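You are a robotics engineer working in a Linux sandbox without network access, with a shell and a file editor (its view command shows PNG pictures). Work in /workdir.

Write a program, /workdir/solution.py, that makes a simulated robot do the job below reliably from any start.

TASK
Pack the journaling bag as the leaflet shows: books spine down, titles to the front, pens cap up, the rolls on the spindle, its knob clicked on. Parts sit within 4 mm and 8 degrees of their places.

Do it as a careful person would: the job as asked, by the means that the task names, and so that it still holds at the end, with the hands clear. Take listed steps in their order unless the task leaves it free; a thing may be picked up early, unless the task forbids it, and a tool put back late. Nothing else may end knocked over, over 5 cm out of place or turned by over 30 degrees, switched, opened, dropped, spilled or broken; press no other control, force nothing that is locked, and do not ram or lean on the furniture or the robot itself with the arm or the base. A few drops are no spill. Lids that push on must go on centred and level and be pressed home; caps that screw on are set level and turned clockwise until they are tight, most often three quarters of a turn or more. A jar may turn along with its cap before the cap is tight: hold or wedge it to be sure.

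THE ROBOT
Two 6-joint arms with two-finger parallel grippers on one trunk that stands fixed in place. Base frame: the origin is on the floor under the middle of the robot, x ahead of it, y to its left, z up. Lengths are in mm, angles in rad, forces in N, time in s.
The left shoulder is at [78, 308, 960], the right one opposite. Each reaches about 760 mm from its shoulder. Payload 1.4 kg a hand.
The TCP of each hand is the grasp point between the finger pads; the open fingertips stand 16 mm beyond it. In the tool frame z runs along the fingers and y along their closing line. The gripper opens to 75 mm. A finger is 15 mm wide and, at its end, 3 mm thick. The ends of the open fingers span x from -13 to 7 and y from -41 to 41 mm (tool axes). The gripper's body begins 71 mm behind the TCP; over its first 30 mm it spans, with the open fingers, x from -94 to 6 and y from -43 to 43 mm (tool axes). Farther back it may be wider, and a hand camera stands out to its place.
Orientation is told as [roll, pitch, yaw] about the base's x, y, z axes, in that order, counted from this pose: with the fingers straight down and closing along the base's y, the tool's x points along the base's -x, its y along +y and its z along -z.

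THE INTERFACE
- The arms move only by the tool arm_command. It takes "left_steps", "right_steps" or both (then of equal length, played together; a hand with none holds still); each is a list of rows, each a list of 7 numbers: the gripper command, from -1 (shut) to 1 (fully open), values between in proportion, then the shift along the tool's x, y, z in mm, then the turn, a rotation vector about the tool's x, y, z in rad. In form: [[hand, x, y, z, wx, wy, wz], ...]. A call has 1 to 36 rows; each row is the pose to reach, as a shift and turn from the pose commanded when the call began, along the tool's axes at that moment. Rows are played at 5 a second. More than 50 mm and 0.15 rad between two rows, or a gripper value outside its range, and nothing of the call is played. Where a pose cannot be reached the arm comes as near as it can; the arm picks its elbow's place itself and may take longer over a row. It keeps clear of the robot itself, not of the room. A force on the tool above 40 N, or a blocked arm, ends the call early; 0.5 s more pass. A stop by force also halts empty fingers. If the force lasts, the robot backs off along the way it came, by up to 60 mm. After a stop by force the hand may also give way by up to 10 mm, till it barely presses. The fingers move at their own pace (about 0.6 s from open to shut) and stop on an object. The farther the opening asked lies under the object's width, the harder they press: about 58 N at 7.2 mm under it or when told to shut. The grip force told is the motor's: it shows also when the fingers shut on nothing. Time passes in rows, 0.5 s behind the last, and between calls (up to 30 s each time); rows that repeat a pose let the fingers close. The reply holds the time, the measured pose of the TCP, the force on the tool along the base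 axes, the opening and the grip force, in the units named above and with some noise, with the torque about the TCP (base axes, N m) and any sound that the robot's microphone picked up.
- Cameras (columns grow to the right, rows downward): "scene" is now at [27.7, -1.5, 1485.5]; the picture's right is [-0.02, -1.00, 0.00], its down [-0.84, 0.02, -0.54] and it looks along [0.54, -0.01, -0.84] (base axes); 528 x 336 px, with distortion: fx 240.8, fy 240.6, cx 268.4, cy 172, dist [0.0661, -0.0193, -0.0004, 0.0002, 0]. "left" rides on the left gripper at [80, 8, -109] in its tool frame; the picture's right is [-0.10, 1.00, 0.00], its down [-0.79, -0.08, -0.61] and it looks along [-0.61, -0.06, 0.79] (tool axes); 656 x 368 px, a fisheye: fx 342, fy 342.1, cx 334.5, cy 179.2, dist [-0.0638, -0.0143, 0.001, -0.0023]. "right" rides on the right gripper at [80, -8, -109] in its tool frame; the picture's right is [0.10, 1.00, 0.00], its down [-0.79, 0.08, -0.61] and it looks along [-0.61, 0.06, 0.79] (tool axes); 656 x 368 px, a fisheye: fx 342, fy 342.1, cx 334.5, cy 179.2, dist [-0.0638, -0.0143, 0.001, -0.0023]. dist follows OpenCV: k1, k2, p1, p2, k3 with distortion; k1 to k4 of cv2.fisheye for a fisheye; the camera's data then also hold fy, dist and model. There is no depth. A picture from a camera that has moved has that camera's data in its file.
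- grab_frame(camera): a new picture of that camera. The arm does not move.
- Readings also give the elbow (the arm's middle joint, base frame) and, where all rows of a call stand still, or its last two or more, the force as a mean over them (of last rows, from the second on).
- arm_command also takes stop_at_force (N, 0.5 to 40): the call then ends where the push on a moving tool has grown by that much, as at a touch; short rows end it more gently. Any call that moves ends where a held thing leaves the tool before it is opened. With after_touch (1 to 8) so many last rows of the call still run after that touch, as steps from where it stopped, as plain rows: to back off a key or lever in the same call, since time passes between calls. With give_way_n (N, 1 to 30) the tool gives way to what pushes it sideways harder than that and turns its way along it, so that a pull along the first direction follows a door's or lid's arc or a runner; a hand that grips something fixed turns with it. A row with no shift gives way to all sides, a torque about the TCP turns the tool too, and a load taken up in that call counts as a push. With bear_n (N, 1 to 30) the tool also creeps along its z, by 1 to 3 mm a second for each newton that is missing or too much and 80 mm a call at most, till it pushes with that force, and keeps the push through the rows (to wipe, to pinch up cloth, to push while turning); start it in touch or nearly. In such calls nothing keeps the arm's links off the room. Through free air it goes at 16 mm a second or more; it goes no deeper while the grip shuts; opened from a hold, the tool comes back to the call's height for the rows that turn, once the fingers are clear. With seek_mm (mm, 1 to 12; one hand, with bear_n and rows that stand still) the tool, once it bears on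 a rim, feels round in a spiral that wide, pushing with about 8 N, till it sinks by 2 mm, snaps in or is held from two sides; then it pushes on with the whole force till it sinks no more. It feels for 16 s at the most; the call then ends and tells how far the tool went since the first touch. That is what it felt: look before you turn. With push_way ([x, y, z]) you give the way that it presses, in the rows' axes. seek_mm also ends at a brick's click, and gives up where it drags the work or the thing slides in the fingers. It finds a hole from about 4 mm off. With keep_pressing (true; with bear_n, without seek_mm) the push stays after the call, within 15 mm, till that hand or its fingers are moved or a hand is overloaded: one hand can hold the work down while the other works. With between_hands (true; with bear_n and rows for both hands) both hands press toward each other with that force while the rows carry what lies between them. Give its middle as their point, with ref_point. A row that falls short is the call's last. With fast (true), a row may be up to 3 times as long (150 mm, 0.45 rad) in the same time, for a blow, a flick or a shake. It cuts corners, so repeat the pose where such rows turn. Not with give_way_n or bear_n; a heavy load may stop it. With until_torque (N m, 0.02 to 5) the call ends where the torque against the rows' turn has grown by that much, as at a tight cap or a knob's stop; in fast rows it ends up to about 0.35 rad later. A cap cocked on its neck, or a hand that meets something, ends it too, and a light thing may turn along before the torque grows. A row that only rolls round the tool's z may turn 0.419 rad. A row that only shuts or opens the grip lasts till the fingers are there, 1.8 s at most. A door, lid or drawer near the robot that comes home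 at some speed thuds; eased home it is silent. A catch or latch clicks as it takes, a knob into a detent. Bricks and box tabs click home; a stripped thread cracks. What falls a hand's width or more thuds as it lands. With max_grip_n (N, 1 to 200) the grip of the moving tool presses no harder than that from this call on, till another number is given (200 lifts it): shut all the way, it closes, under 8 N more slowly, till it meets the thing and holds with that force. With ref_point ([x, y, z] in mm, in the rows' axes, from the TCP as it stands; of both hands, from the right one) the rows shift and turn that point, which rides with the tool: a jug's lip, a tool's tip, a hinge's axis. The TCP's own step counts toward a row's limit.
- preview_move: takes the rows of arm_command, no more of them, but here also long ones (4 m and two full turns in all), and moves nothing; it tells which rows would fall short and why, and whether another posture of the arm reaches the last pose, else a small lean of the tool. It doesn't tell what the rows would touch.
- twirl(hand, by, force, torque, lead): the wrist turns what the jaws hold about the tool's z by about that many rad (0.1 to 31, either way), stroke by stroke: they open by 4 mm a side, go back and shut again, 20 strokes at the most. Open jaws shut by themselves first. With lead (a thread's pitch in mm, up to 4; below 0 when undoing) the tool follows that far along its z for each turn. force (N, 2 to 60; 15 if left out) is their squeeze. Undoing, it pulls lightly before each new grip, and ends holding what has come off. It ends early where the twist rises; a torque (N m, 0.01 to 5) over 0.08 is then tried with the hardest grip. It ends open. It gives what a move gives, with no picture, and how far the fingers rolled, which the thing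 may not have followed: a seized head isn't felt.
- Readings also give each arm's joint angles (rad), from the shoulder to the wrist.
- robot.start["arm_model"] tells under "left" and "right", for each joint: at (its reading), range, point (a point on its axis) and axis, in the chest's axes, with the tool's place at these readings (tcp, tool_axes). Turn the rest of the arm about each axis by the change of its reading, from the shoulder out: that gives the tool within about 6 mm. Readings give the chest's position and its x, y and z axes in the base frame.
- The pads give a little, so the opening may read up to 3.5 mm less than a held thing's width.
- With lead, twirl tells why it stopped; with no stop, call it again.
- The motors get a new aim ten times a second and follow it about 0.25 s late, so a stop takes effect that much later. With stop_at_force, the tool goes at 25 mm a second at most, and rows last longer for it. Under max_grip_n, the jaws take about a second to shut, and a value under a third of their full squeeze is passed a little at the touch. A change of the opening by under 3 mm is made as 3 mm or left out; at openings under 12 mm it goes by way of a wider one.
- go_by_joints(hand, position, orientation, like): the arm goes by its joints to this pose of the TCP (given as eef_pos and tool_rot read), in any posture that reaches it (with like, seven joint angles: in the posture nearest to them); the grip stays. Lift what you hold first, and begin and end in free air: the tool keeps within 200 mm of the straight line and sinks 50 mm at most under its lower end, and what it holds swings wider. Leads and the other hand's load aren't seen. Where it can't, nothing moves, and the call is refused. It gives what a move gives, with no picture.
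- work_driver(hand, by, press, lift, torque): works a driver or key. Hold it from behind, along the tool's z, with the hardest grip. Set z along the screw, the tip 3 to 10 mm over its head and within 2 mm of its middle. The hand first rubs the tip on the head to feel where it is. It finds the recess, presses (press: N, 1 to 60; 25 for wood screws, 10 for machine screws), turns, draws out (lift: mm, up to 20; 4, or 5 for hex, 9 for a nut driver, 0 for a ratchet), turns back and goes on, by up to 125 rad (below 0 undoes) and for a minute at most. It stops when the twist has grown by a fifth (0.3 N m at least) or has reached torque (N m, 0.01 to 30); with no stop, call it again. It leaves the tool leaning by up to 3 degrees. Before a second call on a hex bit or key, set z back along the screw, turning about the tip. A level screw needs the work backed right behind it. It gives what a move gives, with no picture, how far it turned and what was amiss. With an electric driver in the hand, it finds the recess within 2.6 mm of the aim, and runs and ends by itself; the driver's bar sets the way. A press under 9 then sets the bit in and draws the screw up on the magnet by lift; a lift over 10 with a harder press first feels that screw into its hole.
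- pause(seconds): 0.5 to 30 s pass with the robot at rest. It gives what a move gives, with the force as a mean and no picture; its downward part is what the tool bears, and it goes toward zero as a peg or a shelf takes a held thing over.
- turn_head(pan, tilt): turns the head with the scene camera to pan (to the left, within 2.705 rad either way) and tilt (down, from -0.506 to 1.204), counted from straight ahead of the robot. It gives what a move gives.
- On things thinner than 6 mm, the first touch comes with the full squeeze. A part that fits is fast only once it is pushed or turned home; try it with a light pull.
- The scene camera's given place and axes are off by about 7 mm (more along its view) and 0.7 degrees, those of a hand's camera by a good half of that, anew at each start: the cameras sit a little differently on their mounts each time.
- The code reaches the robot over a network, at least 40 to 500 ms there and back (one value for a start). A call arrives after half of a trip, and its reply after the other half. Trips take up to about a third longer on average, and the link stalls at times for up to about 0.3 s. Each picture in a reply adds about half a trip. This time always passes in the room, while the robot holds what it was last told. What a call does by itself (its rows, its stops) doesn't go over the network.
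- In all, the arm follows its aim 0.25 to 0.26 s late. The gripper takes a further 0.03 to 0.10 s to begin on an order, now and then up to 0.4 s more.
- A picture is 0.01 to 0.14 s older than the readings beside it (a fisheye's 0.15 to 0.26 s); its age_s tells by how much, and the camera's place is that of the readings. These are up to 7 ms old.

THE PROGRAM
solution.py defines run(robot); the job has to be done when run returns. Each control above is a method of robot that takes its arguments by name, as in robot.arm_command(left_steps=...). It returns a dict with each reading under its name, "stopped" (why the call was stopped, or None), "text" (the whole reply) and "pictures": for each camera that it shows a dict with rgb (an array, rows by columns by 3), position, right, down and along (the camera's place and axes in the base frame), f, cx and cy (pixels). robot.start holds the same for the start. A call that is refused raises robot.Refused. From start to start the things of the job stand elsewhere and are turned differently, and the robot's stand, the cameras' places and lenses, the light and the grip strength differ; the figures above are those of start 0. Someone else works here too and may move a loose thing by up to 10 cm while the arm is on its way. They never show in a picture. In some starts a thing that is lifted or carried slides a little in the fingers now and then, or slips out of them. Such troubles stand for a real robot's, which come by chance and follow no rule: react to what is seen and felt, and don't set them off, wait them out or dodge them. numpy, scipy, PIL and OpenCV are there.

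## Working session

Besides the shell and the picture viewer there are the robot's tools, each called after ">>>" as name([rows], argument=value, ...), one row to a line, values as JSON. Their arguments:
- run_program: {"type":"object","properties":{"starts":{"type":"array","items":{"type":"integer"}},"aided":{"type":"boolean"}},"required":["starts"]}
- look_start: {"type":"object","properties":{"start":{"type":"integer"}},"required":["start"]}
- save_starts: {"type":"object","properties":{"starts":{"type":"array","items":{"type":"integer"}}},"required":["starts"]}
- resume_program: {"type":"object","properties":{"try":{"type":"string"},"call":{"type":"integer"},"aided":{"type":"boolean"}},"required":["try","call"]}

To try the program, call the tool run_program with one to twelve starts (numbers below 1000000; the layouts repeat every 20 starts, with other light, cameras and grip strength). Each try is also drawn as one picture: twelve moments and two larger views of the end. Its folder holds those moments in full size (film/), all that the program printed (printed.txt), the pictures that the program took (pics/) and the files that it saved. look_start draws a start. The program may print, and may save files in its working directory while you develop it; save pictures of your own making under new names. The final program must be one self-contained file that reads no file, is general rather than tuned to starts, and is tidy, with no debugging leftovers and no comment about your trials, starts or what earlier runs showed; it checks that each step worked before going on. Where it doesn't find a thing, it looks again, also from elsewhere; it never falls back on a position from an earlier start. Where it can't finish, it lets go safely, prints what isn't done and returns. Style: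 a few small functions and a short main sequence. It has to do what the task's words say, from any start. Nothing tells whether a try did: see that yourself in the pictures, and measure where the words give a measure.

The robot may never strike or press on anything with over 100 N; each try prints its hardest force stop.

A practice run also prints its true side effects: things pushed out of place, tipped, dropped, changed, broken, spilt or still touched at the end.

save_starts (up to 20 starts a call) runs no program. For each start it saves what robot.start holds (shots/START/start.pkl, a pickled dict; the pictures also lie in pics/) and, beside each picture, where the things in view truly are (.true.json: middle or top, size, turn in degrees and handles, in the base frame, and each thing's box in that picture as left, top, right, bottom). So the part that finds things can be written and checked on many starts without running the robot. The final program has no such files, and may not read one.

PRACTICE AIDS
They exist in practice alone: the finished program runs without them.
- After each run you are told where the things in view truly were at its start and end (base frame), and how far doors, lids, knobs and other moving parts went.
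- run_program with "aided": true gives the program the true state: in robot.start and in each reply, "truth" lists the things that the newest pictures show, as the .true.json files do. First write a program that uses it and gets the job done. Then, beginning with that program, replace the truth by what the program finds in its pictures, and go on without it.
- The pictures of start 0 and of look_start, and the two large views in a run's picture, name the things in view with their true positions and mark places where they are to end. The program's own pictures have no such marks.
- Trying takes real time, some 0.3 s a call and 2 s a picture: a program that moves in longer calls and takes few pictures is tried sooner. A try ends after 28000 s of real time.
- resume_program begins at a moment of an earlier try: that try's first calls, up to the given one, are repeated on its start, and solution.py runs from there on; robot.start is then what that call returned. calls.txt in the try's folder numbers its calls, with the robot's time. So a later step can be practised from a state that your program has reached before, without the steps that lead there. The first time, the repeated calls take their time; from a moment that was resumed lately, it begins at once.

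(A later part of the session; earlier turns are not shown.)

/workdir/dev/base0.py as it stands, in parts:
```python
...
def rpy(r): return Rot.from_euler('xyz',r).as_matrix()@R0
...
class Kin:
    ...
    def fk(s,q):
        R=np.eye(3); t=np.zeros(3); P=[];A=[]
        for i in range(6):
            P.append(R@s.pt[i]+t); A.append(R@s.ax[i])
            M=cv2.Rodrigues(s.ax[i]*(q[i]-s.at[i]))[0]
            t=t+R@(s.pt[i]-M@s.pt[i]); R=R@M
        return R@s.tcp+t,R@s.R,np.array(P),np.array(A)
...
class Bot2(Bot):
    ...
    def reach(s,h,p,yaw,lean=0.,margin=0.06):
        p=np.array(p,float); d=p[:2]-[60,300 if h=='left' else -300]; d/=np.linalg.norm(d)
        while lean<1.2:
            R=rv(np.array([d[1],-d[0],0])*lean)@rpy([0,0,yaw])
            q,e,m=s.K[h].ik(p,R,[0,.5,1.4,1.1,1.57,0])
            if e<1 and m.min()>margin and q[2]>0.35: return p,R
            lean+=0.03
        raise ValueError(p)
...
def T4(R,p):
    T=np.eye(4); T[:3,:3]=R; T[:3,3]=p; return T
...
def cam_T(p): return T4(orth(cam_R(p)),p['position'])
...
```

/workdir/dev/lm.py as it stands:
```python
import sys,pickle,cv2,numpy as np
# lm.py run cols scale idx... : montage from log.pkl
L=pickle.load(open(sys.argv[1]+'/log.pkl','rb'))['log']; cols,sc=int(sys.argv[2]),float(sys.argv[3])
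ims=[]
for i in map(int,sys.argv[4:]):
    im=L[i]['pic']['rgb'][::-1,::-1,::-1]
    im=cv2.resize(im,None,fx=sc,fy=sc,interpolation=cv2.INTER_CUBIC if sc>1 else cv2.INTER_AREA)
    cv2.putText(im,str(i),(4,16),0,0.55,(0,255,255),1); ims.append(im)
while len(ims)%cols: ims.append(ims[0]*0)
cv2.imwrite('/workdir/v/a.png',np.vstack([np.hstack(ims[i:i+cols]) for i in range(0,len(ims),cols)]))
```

View /workdir/v/a.png

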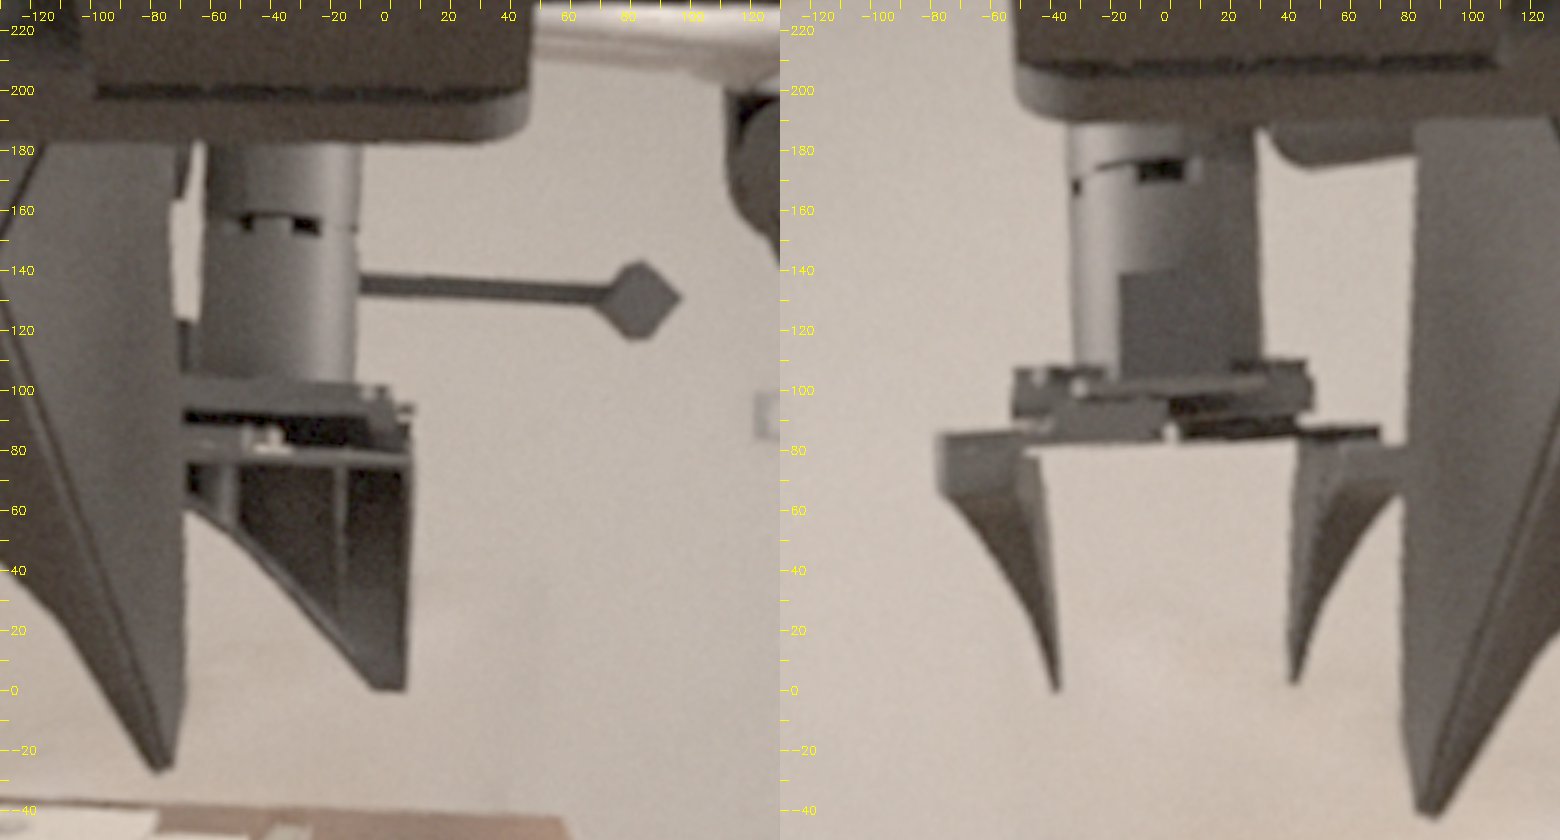

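View /workdir/v/b.png

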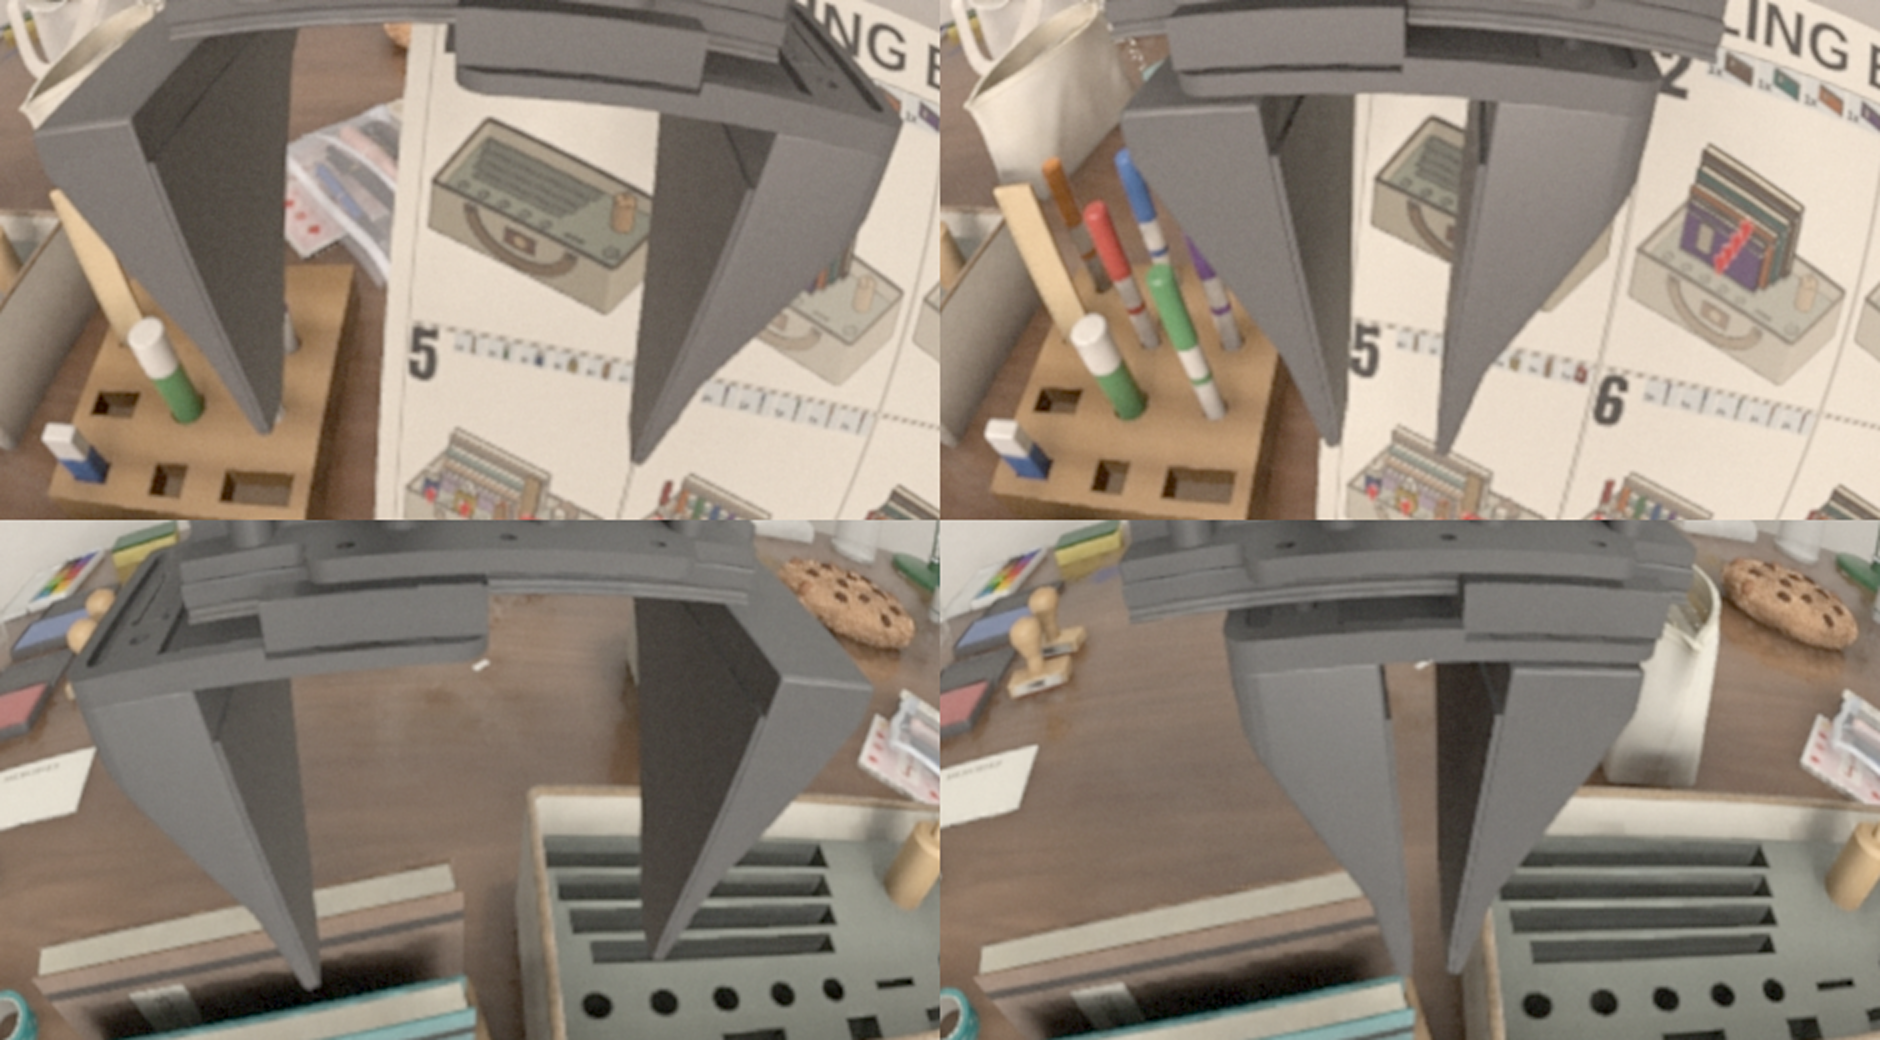

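```bash
cd /workdir
cd dev; cat > t.py <<'EOF'
from base0 import *
np.set_printoptions(suppress=True,linewidth=170,precision=4)
for s in (0,3):
  d=pickle.load(open(f'../shots/{s}/start.pkl','rb'))
  for h in ('left','right'):
    K=Kin(d['arm_model'][h],np.array([0,0,0.]))
    p,R,P,A=K.fk(np.array([0,0,np.pi/2,np.pi/2,np.pi/2,0])); print(h,p,R.ravel()); print(np.c_[P.round(1),A]) if s==0 else 0
p,R,P,A=K.fk(np.array([0,0,0,0,np.pi/2,0]));print(P.round(1),R)
EOF
python3 t.py
```

```text
left [280.9393 299.9822  83.7523] [-1.  0.  0.  0.  1. -0. -0. -0. -1.]
[[ 60.     300.     -40.9      0.       0.      -1.    ]
 [ 80.     300.       0.      -0.       1.       0.    ]
 [ 80.     299.9    264.      -0.       1.      -0.    ]
 [325.     299.9    324.      -0.       1.       0.    ]
 [364.5    300.     250.       1.       0.       0.0001]
 [325.     300.     214.7     -0.       0.       1.    ]]
right [ 280.973  -300.0052   83.6558] [-1.     -0.0001 -0.0001 -0.0001  1.     -0.      0.0001 -0.     -1.    ]
[[  60.     -300.      -40.9       0.        0.        1.    ]
 [  80.     -300.        0.       -0.0001    1.        0.    ]
 [  80.     -300.      264.       -0.0001    1.       -0.    ]
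 [ 325.     -299.9     324.       -0.0001    1.       -0.    ]
 [ 364.5    -300.      250.       -1.       -0.0001    0.0001]
 [ 324.9    -300.      214.7      -0.0001   -0.0001   -1.    ]]
left [281.0316 300.0236  83.7038] [-1.     -0.      0.     -0.      1.      0.0001 -0.      0.0001 -1.    ]
right [ 281.0686 -299.9885   83.7597] [-1.     -0.      0.0002 -0.      1.      0.0001 -0.0002  0.0001 -1.    ]
[[  60.  -300.   -40.9]
 [  80.  -299.9    0. ]
 [  80.  -300.   264. ]
 [  20.  -300.   509. ]
 [ -19.5 -300.   583. ]
 [  20.  -300.   618.3]] [[ 1.      0.0001 -0.0002]
 [-0.0001  1.      0.0001]
 [ 0.0002 -0.0001  1.    ]]
```

```bash
mkdir -p /workdir/src; cd /workdir/src; cat > p1_geometry.py <<'EOF'
"""Pack the journaling bag as its leaflet shows.

Every thing is a small model of convex solids. The models' outlines are fitted to the camera
pictures, and one Kalman filter keeps the places of the things together with the errors of the
arms and cameras. Each part is looked at, gripped, measured in the hand, set into its place and
looked at again. Lengths are in mm, angles in rad; poses are 4 x 4 matrices.
"""
import itertools

import cv2
import numpy as np
from scipy.spatial import ConvexHull
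from scipy.spatial.transform import Rotation

TABLE_Z = 750.0
DOWN = np.diag([-1.0, 1.0, -1.0, 1.0])      # the tool's axes with the fingers straight down
inverse = np.linalg.inv


# ---------------------------------------------------------------- poses and kinematics

def shift(x=0.0, y=0.0, z=0.0):
    x, y, z = np.broadcast_arrays(x, y, z)
    pose = np.tile(np.eye(4), x.shape + (1, 1))
    pose[..., :3, 3] = np.stack([x, y, z], -1)
    return pose


def spin(axis, angle):
    """The turn about the x (0), y (1) or z (2) axis."""
    angle = np.asarray(angle, float)
    pose = np.tile(np.eye(4), angle.shape + (1, 1))
    i, j = (axis + 1) % 3, (axis + 2) % 3
    pose[..., i, i] = pose[..., j, j] = np.cos(angle)
    pose[..., j, i], pose[..., i, j] = np.sin(angle), -np.sin(angle)
    return pose


def pose_of(step):
    """The pose for a shift and a rotation vector, six numbers."""
    step = np.asarray(step, float)
    pose = shift(step[..., 0], step[..., 1], step[..., 2])
    pose[..., :3, :3] = Rotation.from_rotvec(step[..., 3:]).as_matrix()
    return pose


def step_of(pose):
    return np.concatenate([pose[..., :3, 3], Rotation.from_matrix(pose[..., :3, :3]).as_rotvec()], -1)


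def apply(pose, points):
    return np.asarray(points, float) @ np.swapaxes(pose[..., :3, :3], -1, -2) + pose[..., None, :3, 3]


def skew(v):
    return np.cross(np.eye(3), np.asarray(v)[..., None, :])


def adjoint(pose):
    """Carries a small step in the pose's own frame over into the frame it is given in."""
    turn = pose[:3, :3]
    return np.block([[turn, skew(pose[:3, 3]) @ turn], [np.zeros((3, 3)), turn]])


def unit(v):
    return v / (np.linalg.norm(v, axis=-1, keepdims=True) + 1e-12)


def heading(pose):
    return np.arctan2(pose[..., 1, 0], pose[..., 0, 0])


def on_table(x, y, yaw):
    return shift(x, y, TABLE_Z) @ spin(2, yaw)


SHOULDER, UPPER_ARM, FOREARM, WRIST = 20.0, 264.0, (245.0, 60.0), 74.0
WRIST_IN_TOOL = np.array([-44.0, 0.0, -166.3])


def arm_base(side):
    return shift(60.0, -300.0 * side, 960.0)


def link_frames(side, q):
    """Shoulder, elbow, wrist and tool frames for six joint angles; side is 1 for the right arm."""
    q = np.moveaxis(np.asarray(q, float), -1, 0)
    shoulder = arm_base(side) @ spin(2, side * q[0]) @ shift(SHOULDER) @ spin(1, q[1])
    elbow = shoulder @ shift(z=UPPER_ARM) @ spin(1, q[2] - np.pi / 2)
    wrist = elbow @ shift(FOREARM[0], 0, FOREARM[1]) @ spin(1, q[3] - np.pi / 2)
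    tool = (wrist @ shift(z=-WRIST) @ spin(0, side * (np.pi / 2 - q[4])) @ spin(2, -side * q[5])
            @ DOWN @ shift(*-WRIST_IN_TOOL))
    return shoulder, elbow, wrist, tool


def forward(side, q):
    return link_frames(side, q)[-1]


def backward(side, tool):
    """The joint angles, elbow up, for a tool pose; the elbow is straight where it is out of reach."""
    tool = inverse(arm_base(side)) @ tool
    wrist = apply(tool, [WRIST_IN_TOOL])[..., 0, :]
    azimuth = np.arctan2(wrist[..., 1], wrist[..., 0])
    turn = spin(2, -azimuth) @ tool @ DOWN
    pitch = np.arctan2(turn[..., 0, 2], turn[..., 2, 2])
    out = np.hypot(wrist[..., 0], wrist[..., 1]) - SHOULDER + WRIST * np.sin(pitch)
    up = wrist[..., 2] + WRIST * np.cos(pitch)
    fore = np.hypot(*FOREARM)
    bend = np.arccos(np.clip((out ** 2 + up ** 2 - UPPER_ARM ** 2 - fore ** 2) / (2 * UPPER_ARM * fore), -1, 1))
    shoulder = np.arctan2(out, up) - np.arctan2(fore * np.sin(bend), UPPER_ARM + fore * np.cos(bend))
    elbow = bend + np.arctan2(FOREARM[1], FOREARM[0])
    return np.stack([side * azimuth, shoulder, elbow, pitch - shoulder - elbow + np.pi,
                     np.pi / 2 + side * np.arcsin(np.clip(turn[..., 1, 2], -1, 1)),
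                     -side * np.arctan2(turn[..., 1, 0], turn[..., 1, 1])], -1)
EOF
cd ../dev; cat > t.py <<'EOF'
import sys,pickle; sys.path.insert(0,'../src')
from p1_geometry import *
import base0
np.set_printoptions(suppress=True,linewidth=170,precision=2)
for run in ('005_start5','008_start13'):
  L=pickle.load(open(f'../runs/{run}/log.pkl','rb'))['log']
  for h,side in (('left',-1),('right',1)):
    E=[];E2=[];E3=[];E4=[]
    for l in L:
        if l['h']!=h: continue
        q=np.array(l['st'][h+'_joint angles'])[[0,1,3,4,5,6]]
        T=base0.T4(base0.rpy(l['st'][h+'_tool_rot']),l['st'][h+'_eef_pos']); F=forward(side,q); C=base0.cam_T(l['pic'])
        assert np.abs(backward(side,F)-q).max()<1e-6
        E.append(step_of(inverse(F)@T)); E2.append(step_of(inverse(F)@C)); E3.append(step_of(inverse(T)@C)); E4.append(l['st']['chest position'])
    for n,e in (('fk-pose',E),('fk-cam',E2),('pose-cam',E3)): e=np.array(e)*[1,1,1,1e3,1e3,1e3]; print(run,h,n,e.mean(0),e.std(0))
    print(np.mean(E4,0),np.std(E4,0))
M=[]
for s in range(20):
    d=pickle.load(open(f'../shots/{s}/start.pkl','rb'))
    for h in('left','right'):
        T=base0.T4(base0.rpy(d[h+'_tool_rot']),d[h+'_eef_pos']); p=d['pictures'][h]
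        M.append([*step_of(inverse(T)@base0.cam_T(p)),p['f'],p['cx'],p['cy'],p['dist'][0]])
M=np.array(M); print(M[::2].mean(0),M[::2].std(0),M[1::2].mean(0),M[1::2].std(0),sep='\n')
print([ (d['pictures']['scene']['f'],d['head pan, tilt']) for d in [pickle.load(open(f'../shots/{s}/start.pkl','rb')) for s in range(6)]])
EOF
python3 t.py
```

```text
005_start5 left fk-pose [-0.12 -0.04 -0.07 -0.12 -0.17 -0.22] [0.28 0.21 0.21 0.82 0.73 1.25]
005_start5 left fk-cam [  80.3     7.75 -108.87 -497.11 -547.25 1600.27] [0.33 0.35 0.25 0.85 0.91 0.96]
005_start5 left pose-cam [  80.4     7.82 -108.81 -496.84 -547.28 1600.46] [0.25 0.29 0.21 0.75 0.65 0.68]
[  0.    0.2 959.8] [0. 0. 0.]
005_start5 right fk-pose [-0.06  0.12 -0.01 -0.38  0.09  0.05] [0.26 0.23 0.27 1.03 1.2  1.08]
005_start5 right fk-cam [  80.57   -8.06 -110.13 -533.82 -483.22 1414.54] [0.3  0.37 0.26 1.1  0.75 0.83]
005_start5 right pose-cam [  80.64   -8.14 -110.12 -533.59 -483.54 1414.36] [0.32 0.4  0.18 0.83 0.64 0.42]
[  0.    0.2 959.8] [0. 0. 0.]
008_start13 left fk-pose [-0.12  0.04  0.08  0.11 -0.23 -0.3 ] [0.33 0.23 0.33 0.86 1.02 1.07]
008_start13 left fk-cam [  80.27    7.55 -108.66 -497.18 -548.3  1602.97] [0.25 0.21 0.23 1.12 1.05 0.99]
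008_start13 left pose-cam [  80.36    7.52 -108.76 -497.01 -548.15 1603.33] [0.22 0.26 0.18 0.72 1.02 0.59]
[  0.     0.01 960.1 ] [0.   0.02 0.  ]
008_start13 right fk-pose [ 0.04  0.02 -0.04  0.11 -0.24 -0.18] [0.29 0.28 0.24 0.95 1.13 1.09]
008_start13 right fk-cam [  80.41   -8.31 -110.29 -533.66 -485.09 1416.55] [0.46 0.64 0.27 1.39 1.39 1.09]
008_start13 right pose-cam [  80.34   -8.33 -110.27 -533.53 -484.89 1416.8 ] [0.43 0.6  0.25 1.13 0.77 1.05]
[  0.    0.  960.1] [0. 0. 0.]
[  80.      7.75 -108.78   -0.5    -0.55    1.6   342.    334.5   179.2    -0.06]
[0.33 0.34 0.25 0.   0.   0.   0.   0.   0.   0.  ]
[  79.73   -7.92 -109.97   -0.53   -0.48    1.42  342.    334.5   179.2    -0.06]
[1.02 0.53 1.02 0.   0.   0.   0.   0.   0.   0.  ]
[(240.8, [-0.019, 1.005]), (203.7, [0.031, 0.929]), (236.5, [-0.009, 1.075]), (230.5, [0.082, 1.103]), (276.8, [0.031, 1.002]), (250.5, [0.028, 1.094])]
```

```bash
cd /workdir && ls && cat src/p1_geometry.py && cat dev/base0.py
```

```text
dev
pics
runs
shots
solution.py
src
start0
v
"""Pack the journaling bag as its leaflet shows.

Every thing is a small model of convex solids. The models' outlines are fitted to the camera
pictures, and one Kalman filter keeps the places of the things together with the errors of the
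arms and cameras. Each part is looked at, gripped, measured in the hand, set into its place and
looked at again. Lengths are in mm, angles in rad; poses are 4 x 4 matrices.
"""
import itertools

import cv2
import numpy as np
from scipy.spatial import ConvexHull
from scipy.spatial.transform import Rotation

TABLE_Z = 750.0
DOWN = np.diag([-1.0, 1.0, -1.0, 1.0])      # the tool's axes with the fingers straight down
inverse = np.linalg.inv


# ---------------------------------------------------------------- poses and kinematics

def shift(x=0.0, y=0.0, z=0.0):
    x, y, z = np.broadcast_arrays(x, y, z)
    pose = np.tile(np.eye(4), x.shape + (1, 1))
    pose[..., :3, 3] = np.stack([x, y, z], -1)
    return pose


def spin(axis, angle):
    """The turn about the x (0), y (1) or z (2) axis."""
    angle = np.asarray(angle, float)
    pose = np.tile(np.eye(4), angle.shape + (1, 1))
    i, j = (axis + 1) % 3, (axis + 2) % 3
    pose[..., i, i] = pose[..., j, j] = np.cos(angle)
    pose[..., j, i], pose[..., i, j] = np.sin(angle), -np.sin(angle)
    return pose


def pose_of(step):
    """The pose for a shift and a rotation vector, six numbers."""
    step = np.asarray(step, float)
    pose = shift(step[..., 0], step[..., 1], step[..., 2])
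    pose[..., :3, :3] = Rotation.from_rotvec(step[..., 3:]).as_matrix()
    return pose


def step_of(pose):
    return np.concatenate([pose[..., :3, 3], Rotation.from_matrix(pose[..., :3, :3]).as_rotvec()], -1)


def apply(pose, points):
    return np.asarray(points, float) @ np.swapaxes(pose[..., :3, :3], -1, -2) + pose[..., None, :3, 3]


def skew(v):
    return np.cross(np.eye(3), np.asarray(v)[..., None, :])


def adjoint(pose):
    """Carries a small step in the pose's own frame over into the frame it is given in."""
    turn = pose[:3, :3]
    return np.block([[turn, skew(pose[:3, 3]) @ turn], [np.zeros((3, 3)), turn]])


def unit(v):
    return v / (np.linalg.norm(v, axis=-1, keepdims=True) + 1e-12)


def heading(pose):
    return np.arctan2(pose[..., 1, 0], pose[..., 0, 0])


def on_table(x, y, yaw):
    return shift(x, y, TABLE_Z) @ spin(2, yaw)


SHOULDER, UPPER_ARM, FOREARM, WRIST = 20.0, 264.0, (245.0, 60.0), 74.0
WRIST_IN_TOOL = np.array([-44.0, 0.0, -166.3])


def arm_base(side):
    return shift(60.0, -300.0 * side, 960.0)


def link_frames(side, q):
    """Shoulder, elbow, wrist and tool frames for six joint angles; side is 1 for the right arm."""
    q = np.moveaxis(np.asarray(q, float), -1, 0)
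    shoulder = arm_base(side) @ spin(2, side * q[0]) @ shift(SHOULDER) @ spin(1, q[1])
    elbow = shoulder @ shift(z=UPPER_ARM) @ spin(1, q[2] - np.pi / 2)
    wrist = elbow @ shift(FOREARM[0], 0, FOREARM[1]) @ spin(1, q[3] - np.pi / 2)
    tool = (wrist @ shift(z=-WRIST) @ spin(0, side * (np.pi / 2 - q[4])) @ spin(2, -side * q[5])
            @ DOWN @ shift(*-WRIST_IN_TOOL))
    return shoulder, elbow, wrist, tool


def forward(side, q):
    return link_frames(side, q)[-1]


def backward(side, tool):
    """The joint angles, elbow up, for a tool pose; the elbow is straight where it is out of reach."""
    tool = inverse(arm_base(side)) @ tool
    wrist = apply(tool, [WRIST_IN_TOOL])[..., 0, :]
    azimuth = np.arctan2(wrist[..., 1], wrist[..., 0])
    turn = spin(2, -azimuth) @ tool @ DOWN
    pitch = np.arctan2(turn[..., 0, 2], turn[..., 2, 2])
    out = np.hypot(wrist[..., 0], wrist[..., 1]) - SHOULDER + WRIST * np.sin(pitch)
    up = wrist[..., 2] + WRIST * np.cos(pitch)
    fore = np.hypot(*FOREARM)
    bend = np.arccos(np.clip((out ** 2 + up ** 2 - UPPER_ARM ** 2 - fore ** 2) / (2 * UPPER_ARM * fore), -1, 1))
    shoulder = np.arctan2(out, up) - np.arctan2(fore * np.sin(bend), UPPER_ARM + fore * np.cos(bend))
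    elbow = bend + np.arctan2(FOREARM[1], FOREARM[0])
    return np.stack([side * azimuth, shoulder, elbow, pitch - shoulder - elbow + np.pi,
                     np.pi / 2 + side * np.arcsin(np.clip(turn[..., 1, 2], -1, 1)),
                     -side * np.arctan2(turn[..., 1, 0], turn[..., 1, 1])], -1)
import numpy as np, cv2, time, pickle
from scipy.spatial.transform import Rotation as Rot
R0=np.diag([-1.,1,-1])
def rpy(r): return Rot.from_euler('xyz',r).as_matrix()@R0
def rv(v): return Rot.from_rotvec(v).as_matrix()
def lg(R): return Rot.from_matrix(R).as_rotvec()
class Bot:
    def __init__(s,robot):
        s.r=robot; s.st=robot.start; s.g={'left':1.,'right':1.}
        s.cmd={h:s.pose(h) for h in s.g}
    def pose(s,h): return np.array(s.st[h+'_eef_pos'],float), rpy(s.st[h+'_tool_rot'])
    def go(s,h,p,R,g=None,step=40.,**kw):
        if g is not None: s.g[h]=g
        p=np.array(p,float)
        p0,Q=s.cmd[h]
        d=Q.T@(p-p0); w=lg(Q.T@R)
        n=int(max(1,np.ceil(np.linalg.norm(d)/step),np.ceil(np.linalg.norm(w)/0.12)))
        rows=[[s.g[h],*(d*(i+1)/n),*(w*(i+1)/n)] for i in range(n)]
        rows+= [rows[-1]]*2
        s.st=s.r.arm_command(**{h+'_steps':[[float(x) for x in r] for r in rows]},**kw)
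        s.cmd[h]=(p,R)
        q,M=s.pose(h)
        print(h,'go',p.round(1),'err',(q-p).round(1),np.degrees(lg(M@R.T)).round(1),s.st['stopped'],'F',s.st[h+'_force'],list(s.st.get('pictures',{})))
        return s.st
    def grab(s,c):
        s.st2=s.r.grab_frame(camera=c); return s.st2
class Kin:
    def __init__(s,m,chest):
        k=[0,1,3,4,5,6]
        s.at=np.array(m['at'])[k]; s.rng=np.array(m['range'])[k]
        s.pt=np.array(m['point'],float)[k]+chest; ax=np.array(m['axis'],float)[k]; s.ax=ax/np.linalg.norm(ax,axis=1)[:,None]
        s.tcp=np.array(m['tcp'])+chest; u,_,v=np.linalg.svd(np.array(m['tool_axes']).T); s.R=u@v
    def fk(s,q):
        R=np.eye(3); t=np.zeros(3); P=[];A=[]
        for i in range(6):
            P.append(R@s.pt[i]+t); A.append(R@s.ax[i])
            M=cv2.Rodrigues(s.ax[i]*(q[i]-s.at[i]))[0]
            t=t+R@(s.pt[i]-M@s.pt[i]); R=R@M
        return R@s.tcp+t,R@s.R,np.array(P),np.array(A)
    def ik(s,p,R,q=None):
        q=np.array(s.at if q is None else q,float)
        for it in range(60):
            a,M,P,A=s.fk(q)
            e=np.r_[p-a,300*cv2.Rodrigues(R@M.T)[0].ravel()]
            if np.linalg.norm(e)<0.05: break
            J=np.vstack([np.cross(A,a-P).T,300*A.T])
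            dq=np.linalg.solve(J.T@J+25*np.eye(6),J.T@e)
            q=q+dq*min(1,0.4/np.abs(dq).max())
        return q,np.linalg.norm(e),np.minimum(q-s.rng[:,0],s.rng[:,1]-q)
def cam_R(p): return np.array([p['right'],p['down'],p['along']],float).T
def rays(p,uv):
    uv=np.asarray(uv,float).reshape(-1,1,2)
    K=np.array([[p['f'],0,p['cx']],[0,p['fy'],p['cy']],[0,0,1.]]); D=np.array(p['dist'],float)
    n=cv2.fisheye.undistortPoints(uv,K,D) if p['model']=='fisheye' else cv2.undistortPoints(uv,K,D)
    n=n.reshape(-1,2); r=np.c_[n,np.ones(len(n))]
    return r/np.linalg.norm(r,axis=1)[:,None]
def on_plane(p,uv,z):
    r=rays(p,uv)@cam_R(p).T; o=np.array(p['position'])
    return o+r*((z-o[2])/r[:,2])[:,None]
def look_pose(h,eye,target,up=(0,0,1)):
    sg=1 if h=='left' else -1
    C=np.array([[-0.10*sg,1,0],[-0.79,-0.08*sg,-0.61],[-0.61,-0.06*sg,0.79]]).T
    u,_,v=np.linalg.svd(C); C=u@v
    a=np.array(target,float)-eye; a/=np.linalg.norm(a)
    d=np.array(up,float)-a*(a@up); d/=np.linalg.norm(d)
    R=np.array([np.cross(d,a),d,a]).T@C.T
    return np.array(eye)-R@np.array([80,8*sg,-109]),R
J6=[0,1,3,4,5,6]
class Bot2(Bot):
    def __init__(s,robot):
        super().__init__(robot)
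        s.K={h:Kin(robot.start['arm_model'][h],np.array(robot.start['chest position'])) for h in s.g}
        s.log=[]; s.model=robot.start['arm_model']
    def q(s,h): return np.array(s.st[h+'_joint angles'])[J6]
    def reach(s,h,p,yaw,lean=0.,margin=0.06):
        p=np.array(p,float); d=p[:2]-[60,300 if h=='left' else -300]; d/=np.linalg.norm(d)
        while lean<1.2:
            R=rv(np.array([d[1],-d[0],0])*lean)@rpy([0,0,yaw])
            q,e,m=s.K[h].ik(p,R,[0,.5,1.4,1.1,1.57,0])
            if e<1 and m.min()>margin and q[2]>0.35: return p,R
            lean+=0.03
        raise ValueError(p)
    def goj(s,h,p,R,g=None):
        if g is not None: s.g[h]=g
        K=s.K[h]; p0,Q=s.cmd[h]
        q0,_,_=K.ik(p0,Q,s.q(h)); q1,e,m=K.ik(p,R,q0)
        if e>1 or m.min()<0: print('UNREACH',p,m.round(2)); return
        n=int(max(2,np.ceil(np.linalg.norm(p-p0)/35),np.ceil(np.abs(q1-q0).max()/0.1),np.ceil(np.linalg.norm(lg(Q.T@R))/0.1)))
        rows=[]
        for i in range(n):
            a,M,_,_=K.fk(q0+(q1-q0)*(i+1)/n); rows.append([s.g[h],*(Q.T@(a-p0)),*lg(Q.T@M)])
        rows+=[rows[-1]]*2
        s.st=s.r.arm_command(**{h+'_steps':[[float(x) for x in r] for r in rows]})
        s.cmd[h]=(p,R); s.qc=q1
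        if s.st['stopped'] or 'reach' in s.st['text']: print(s.st['text'])
    def shot(s,h,tag=''):
        s.st=s.r.pause(seconds=0.5)
        pic=s.r.grab_frame(camera=h)['pictures'][h]
        s.log.append(dict(h=h,tag=tag,pic=pic,st={k:v for k,v in s.st.items() if k not in('pictures',)},cmd=s.cmd.get(h)))
    def save(s):
        pickle.dump(dict(log=s.log,model=s.model),open('log.pkl','wb'))
def T4(R,p):
    T=np.eye(4); T[:3,:3]=R; T[:3,3]=p; return T
def orth(R):
    u,_,v=np.linalg.svd(R); return u@v
def cam_T(p): return T4(orth(cam_R(p)),p['position'])
def Rz(a): return rv([0,0,a])
def proj(p,X):
    "camera-frame points to pixels"
    X=np.asarray(X,float); x,y,z=X[...,0],X[...,1],X[...,2]; k=p['dist']
    if p['model']=='fisheye':
        r=np.hypot(x,y)+1e-9; t=np.arctan2(r,z); t2=t*t
        s=t*(1+t2*(k[0]+t2*(k[1]+t2*(k[2]+t2*k[3]))))/r
        a,b=x*s,y*s
    else:
        z=np.maximum(z,1e-3); x,y=x/z,y/z; r2=x*x+y*y; s=1+r2*(k[0]+r2*(k[1]+r2*k[4]))
        a=x*s+2*k[2]*x*y+k[3]*(r2+2*x*x); b=y*s+k[2]*(r2+2*y*y)+2*k[3]*x*y
    return np.stack([p['f']*a+p['cx'],p['fy']*b+p['cy']],-1)
def ap(T,X): return np.asarray(X,float)@T[:3,:3].T+T[:3,3]
inv=np.linalg.inv
def rect(p,Tco,xr,yr,z,s=4):
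    xs=np.arange(xr[0],xr[1],1/s); ys=np.arange(yr[1],yr[0],-1/s)
    X,Y=np.meshgrid(xs,ys); uv=proj(p,ap(Tco,np.stack([X,Y,X*0+z],-1))).astype(np.float32)
    return cv2.remap(p['rgb'],uv[...,0],uv[...,1],cv2.INTER_CUBIC)
def grid(im,xr,yr,s,d=10):
    im=im.copy()
    for x in range(int(np.ceil(xr[0]/d))*d,xr[1],d):
        u=int((x-xr[0])*s); cv2.line(im,(u,0),(u,8),(255,255,0))
        if x%(2*d)==0: cv2.putText(im,str(x),(u-10,20),0,0.4,(255,255,0))
    for y in range(int(np.ceil(yr[0]/d))*d,yr[1],d):
        v=int((yr[1]-y)*s); cv2.line(im,(0,v),(8,v),(255,255,0))
        if y%(2*d)==0: cv2.putText(im,str(y),(10,v+4),0,0.4,(255,255,0))
    return im
def save(f,im): cv2.imwrite('/workdir/v/'+f+'.png',np.ascontiguousarray(im[...,::-1]))
```

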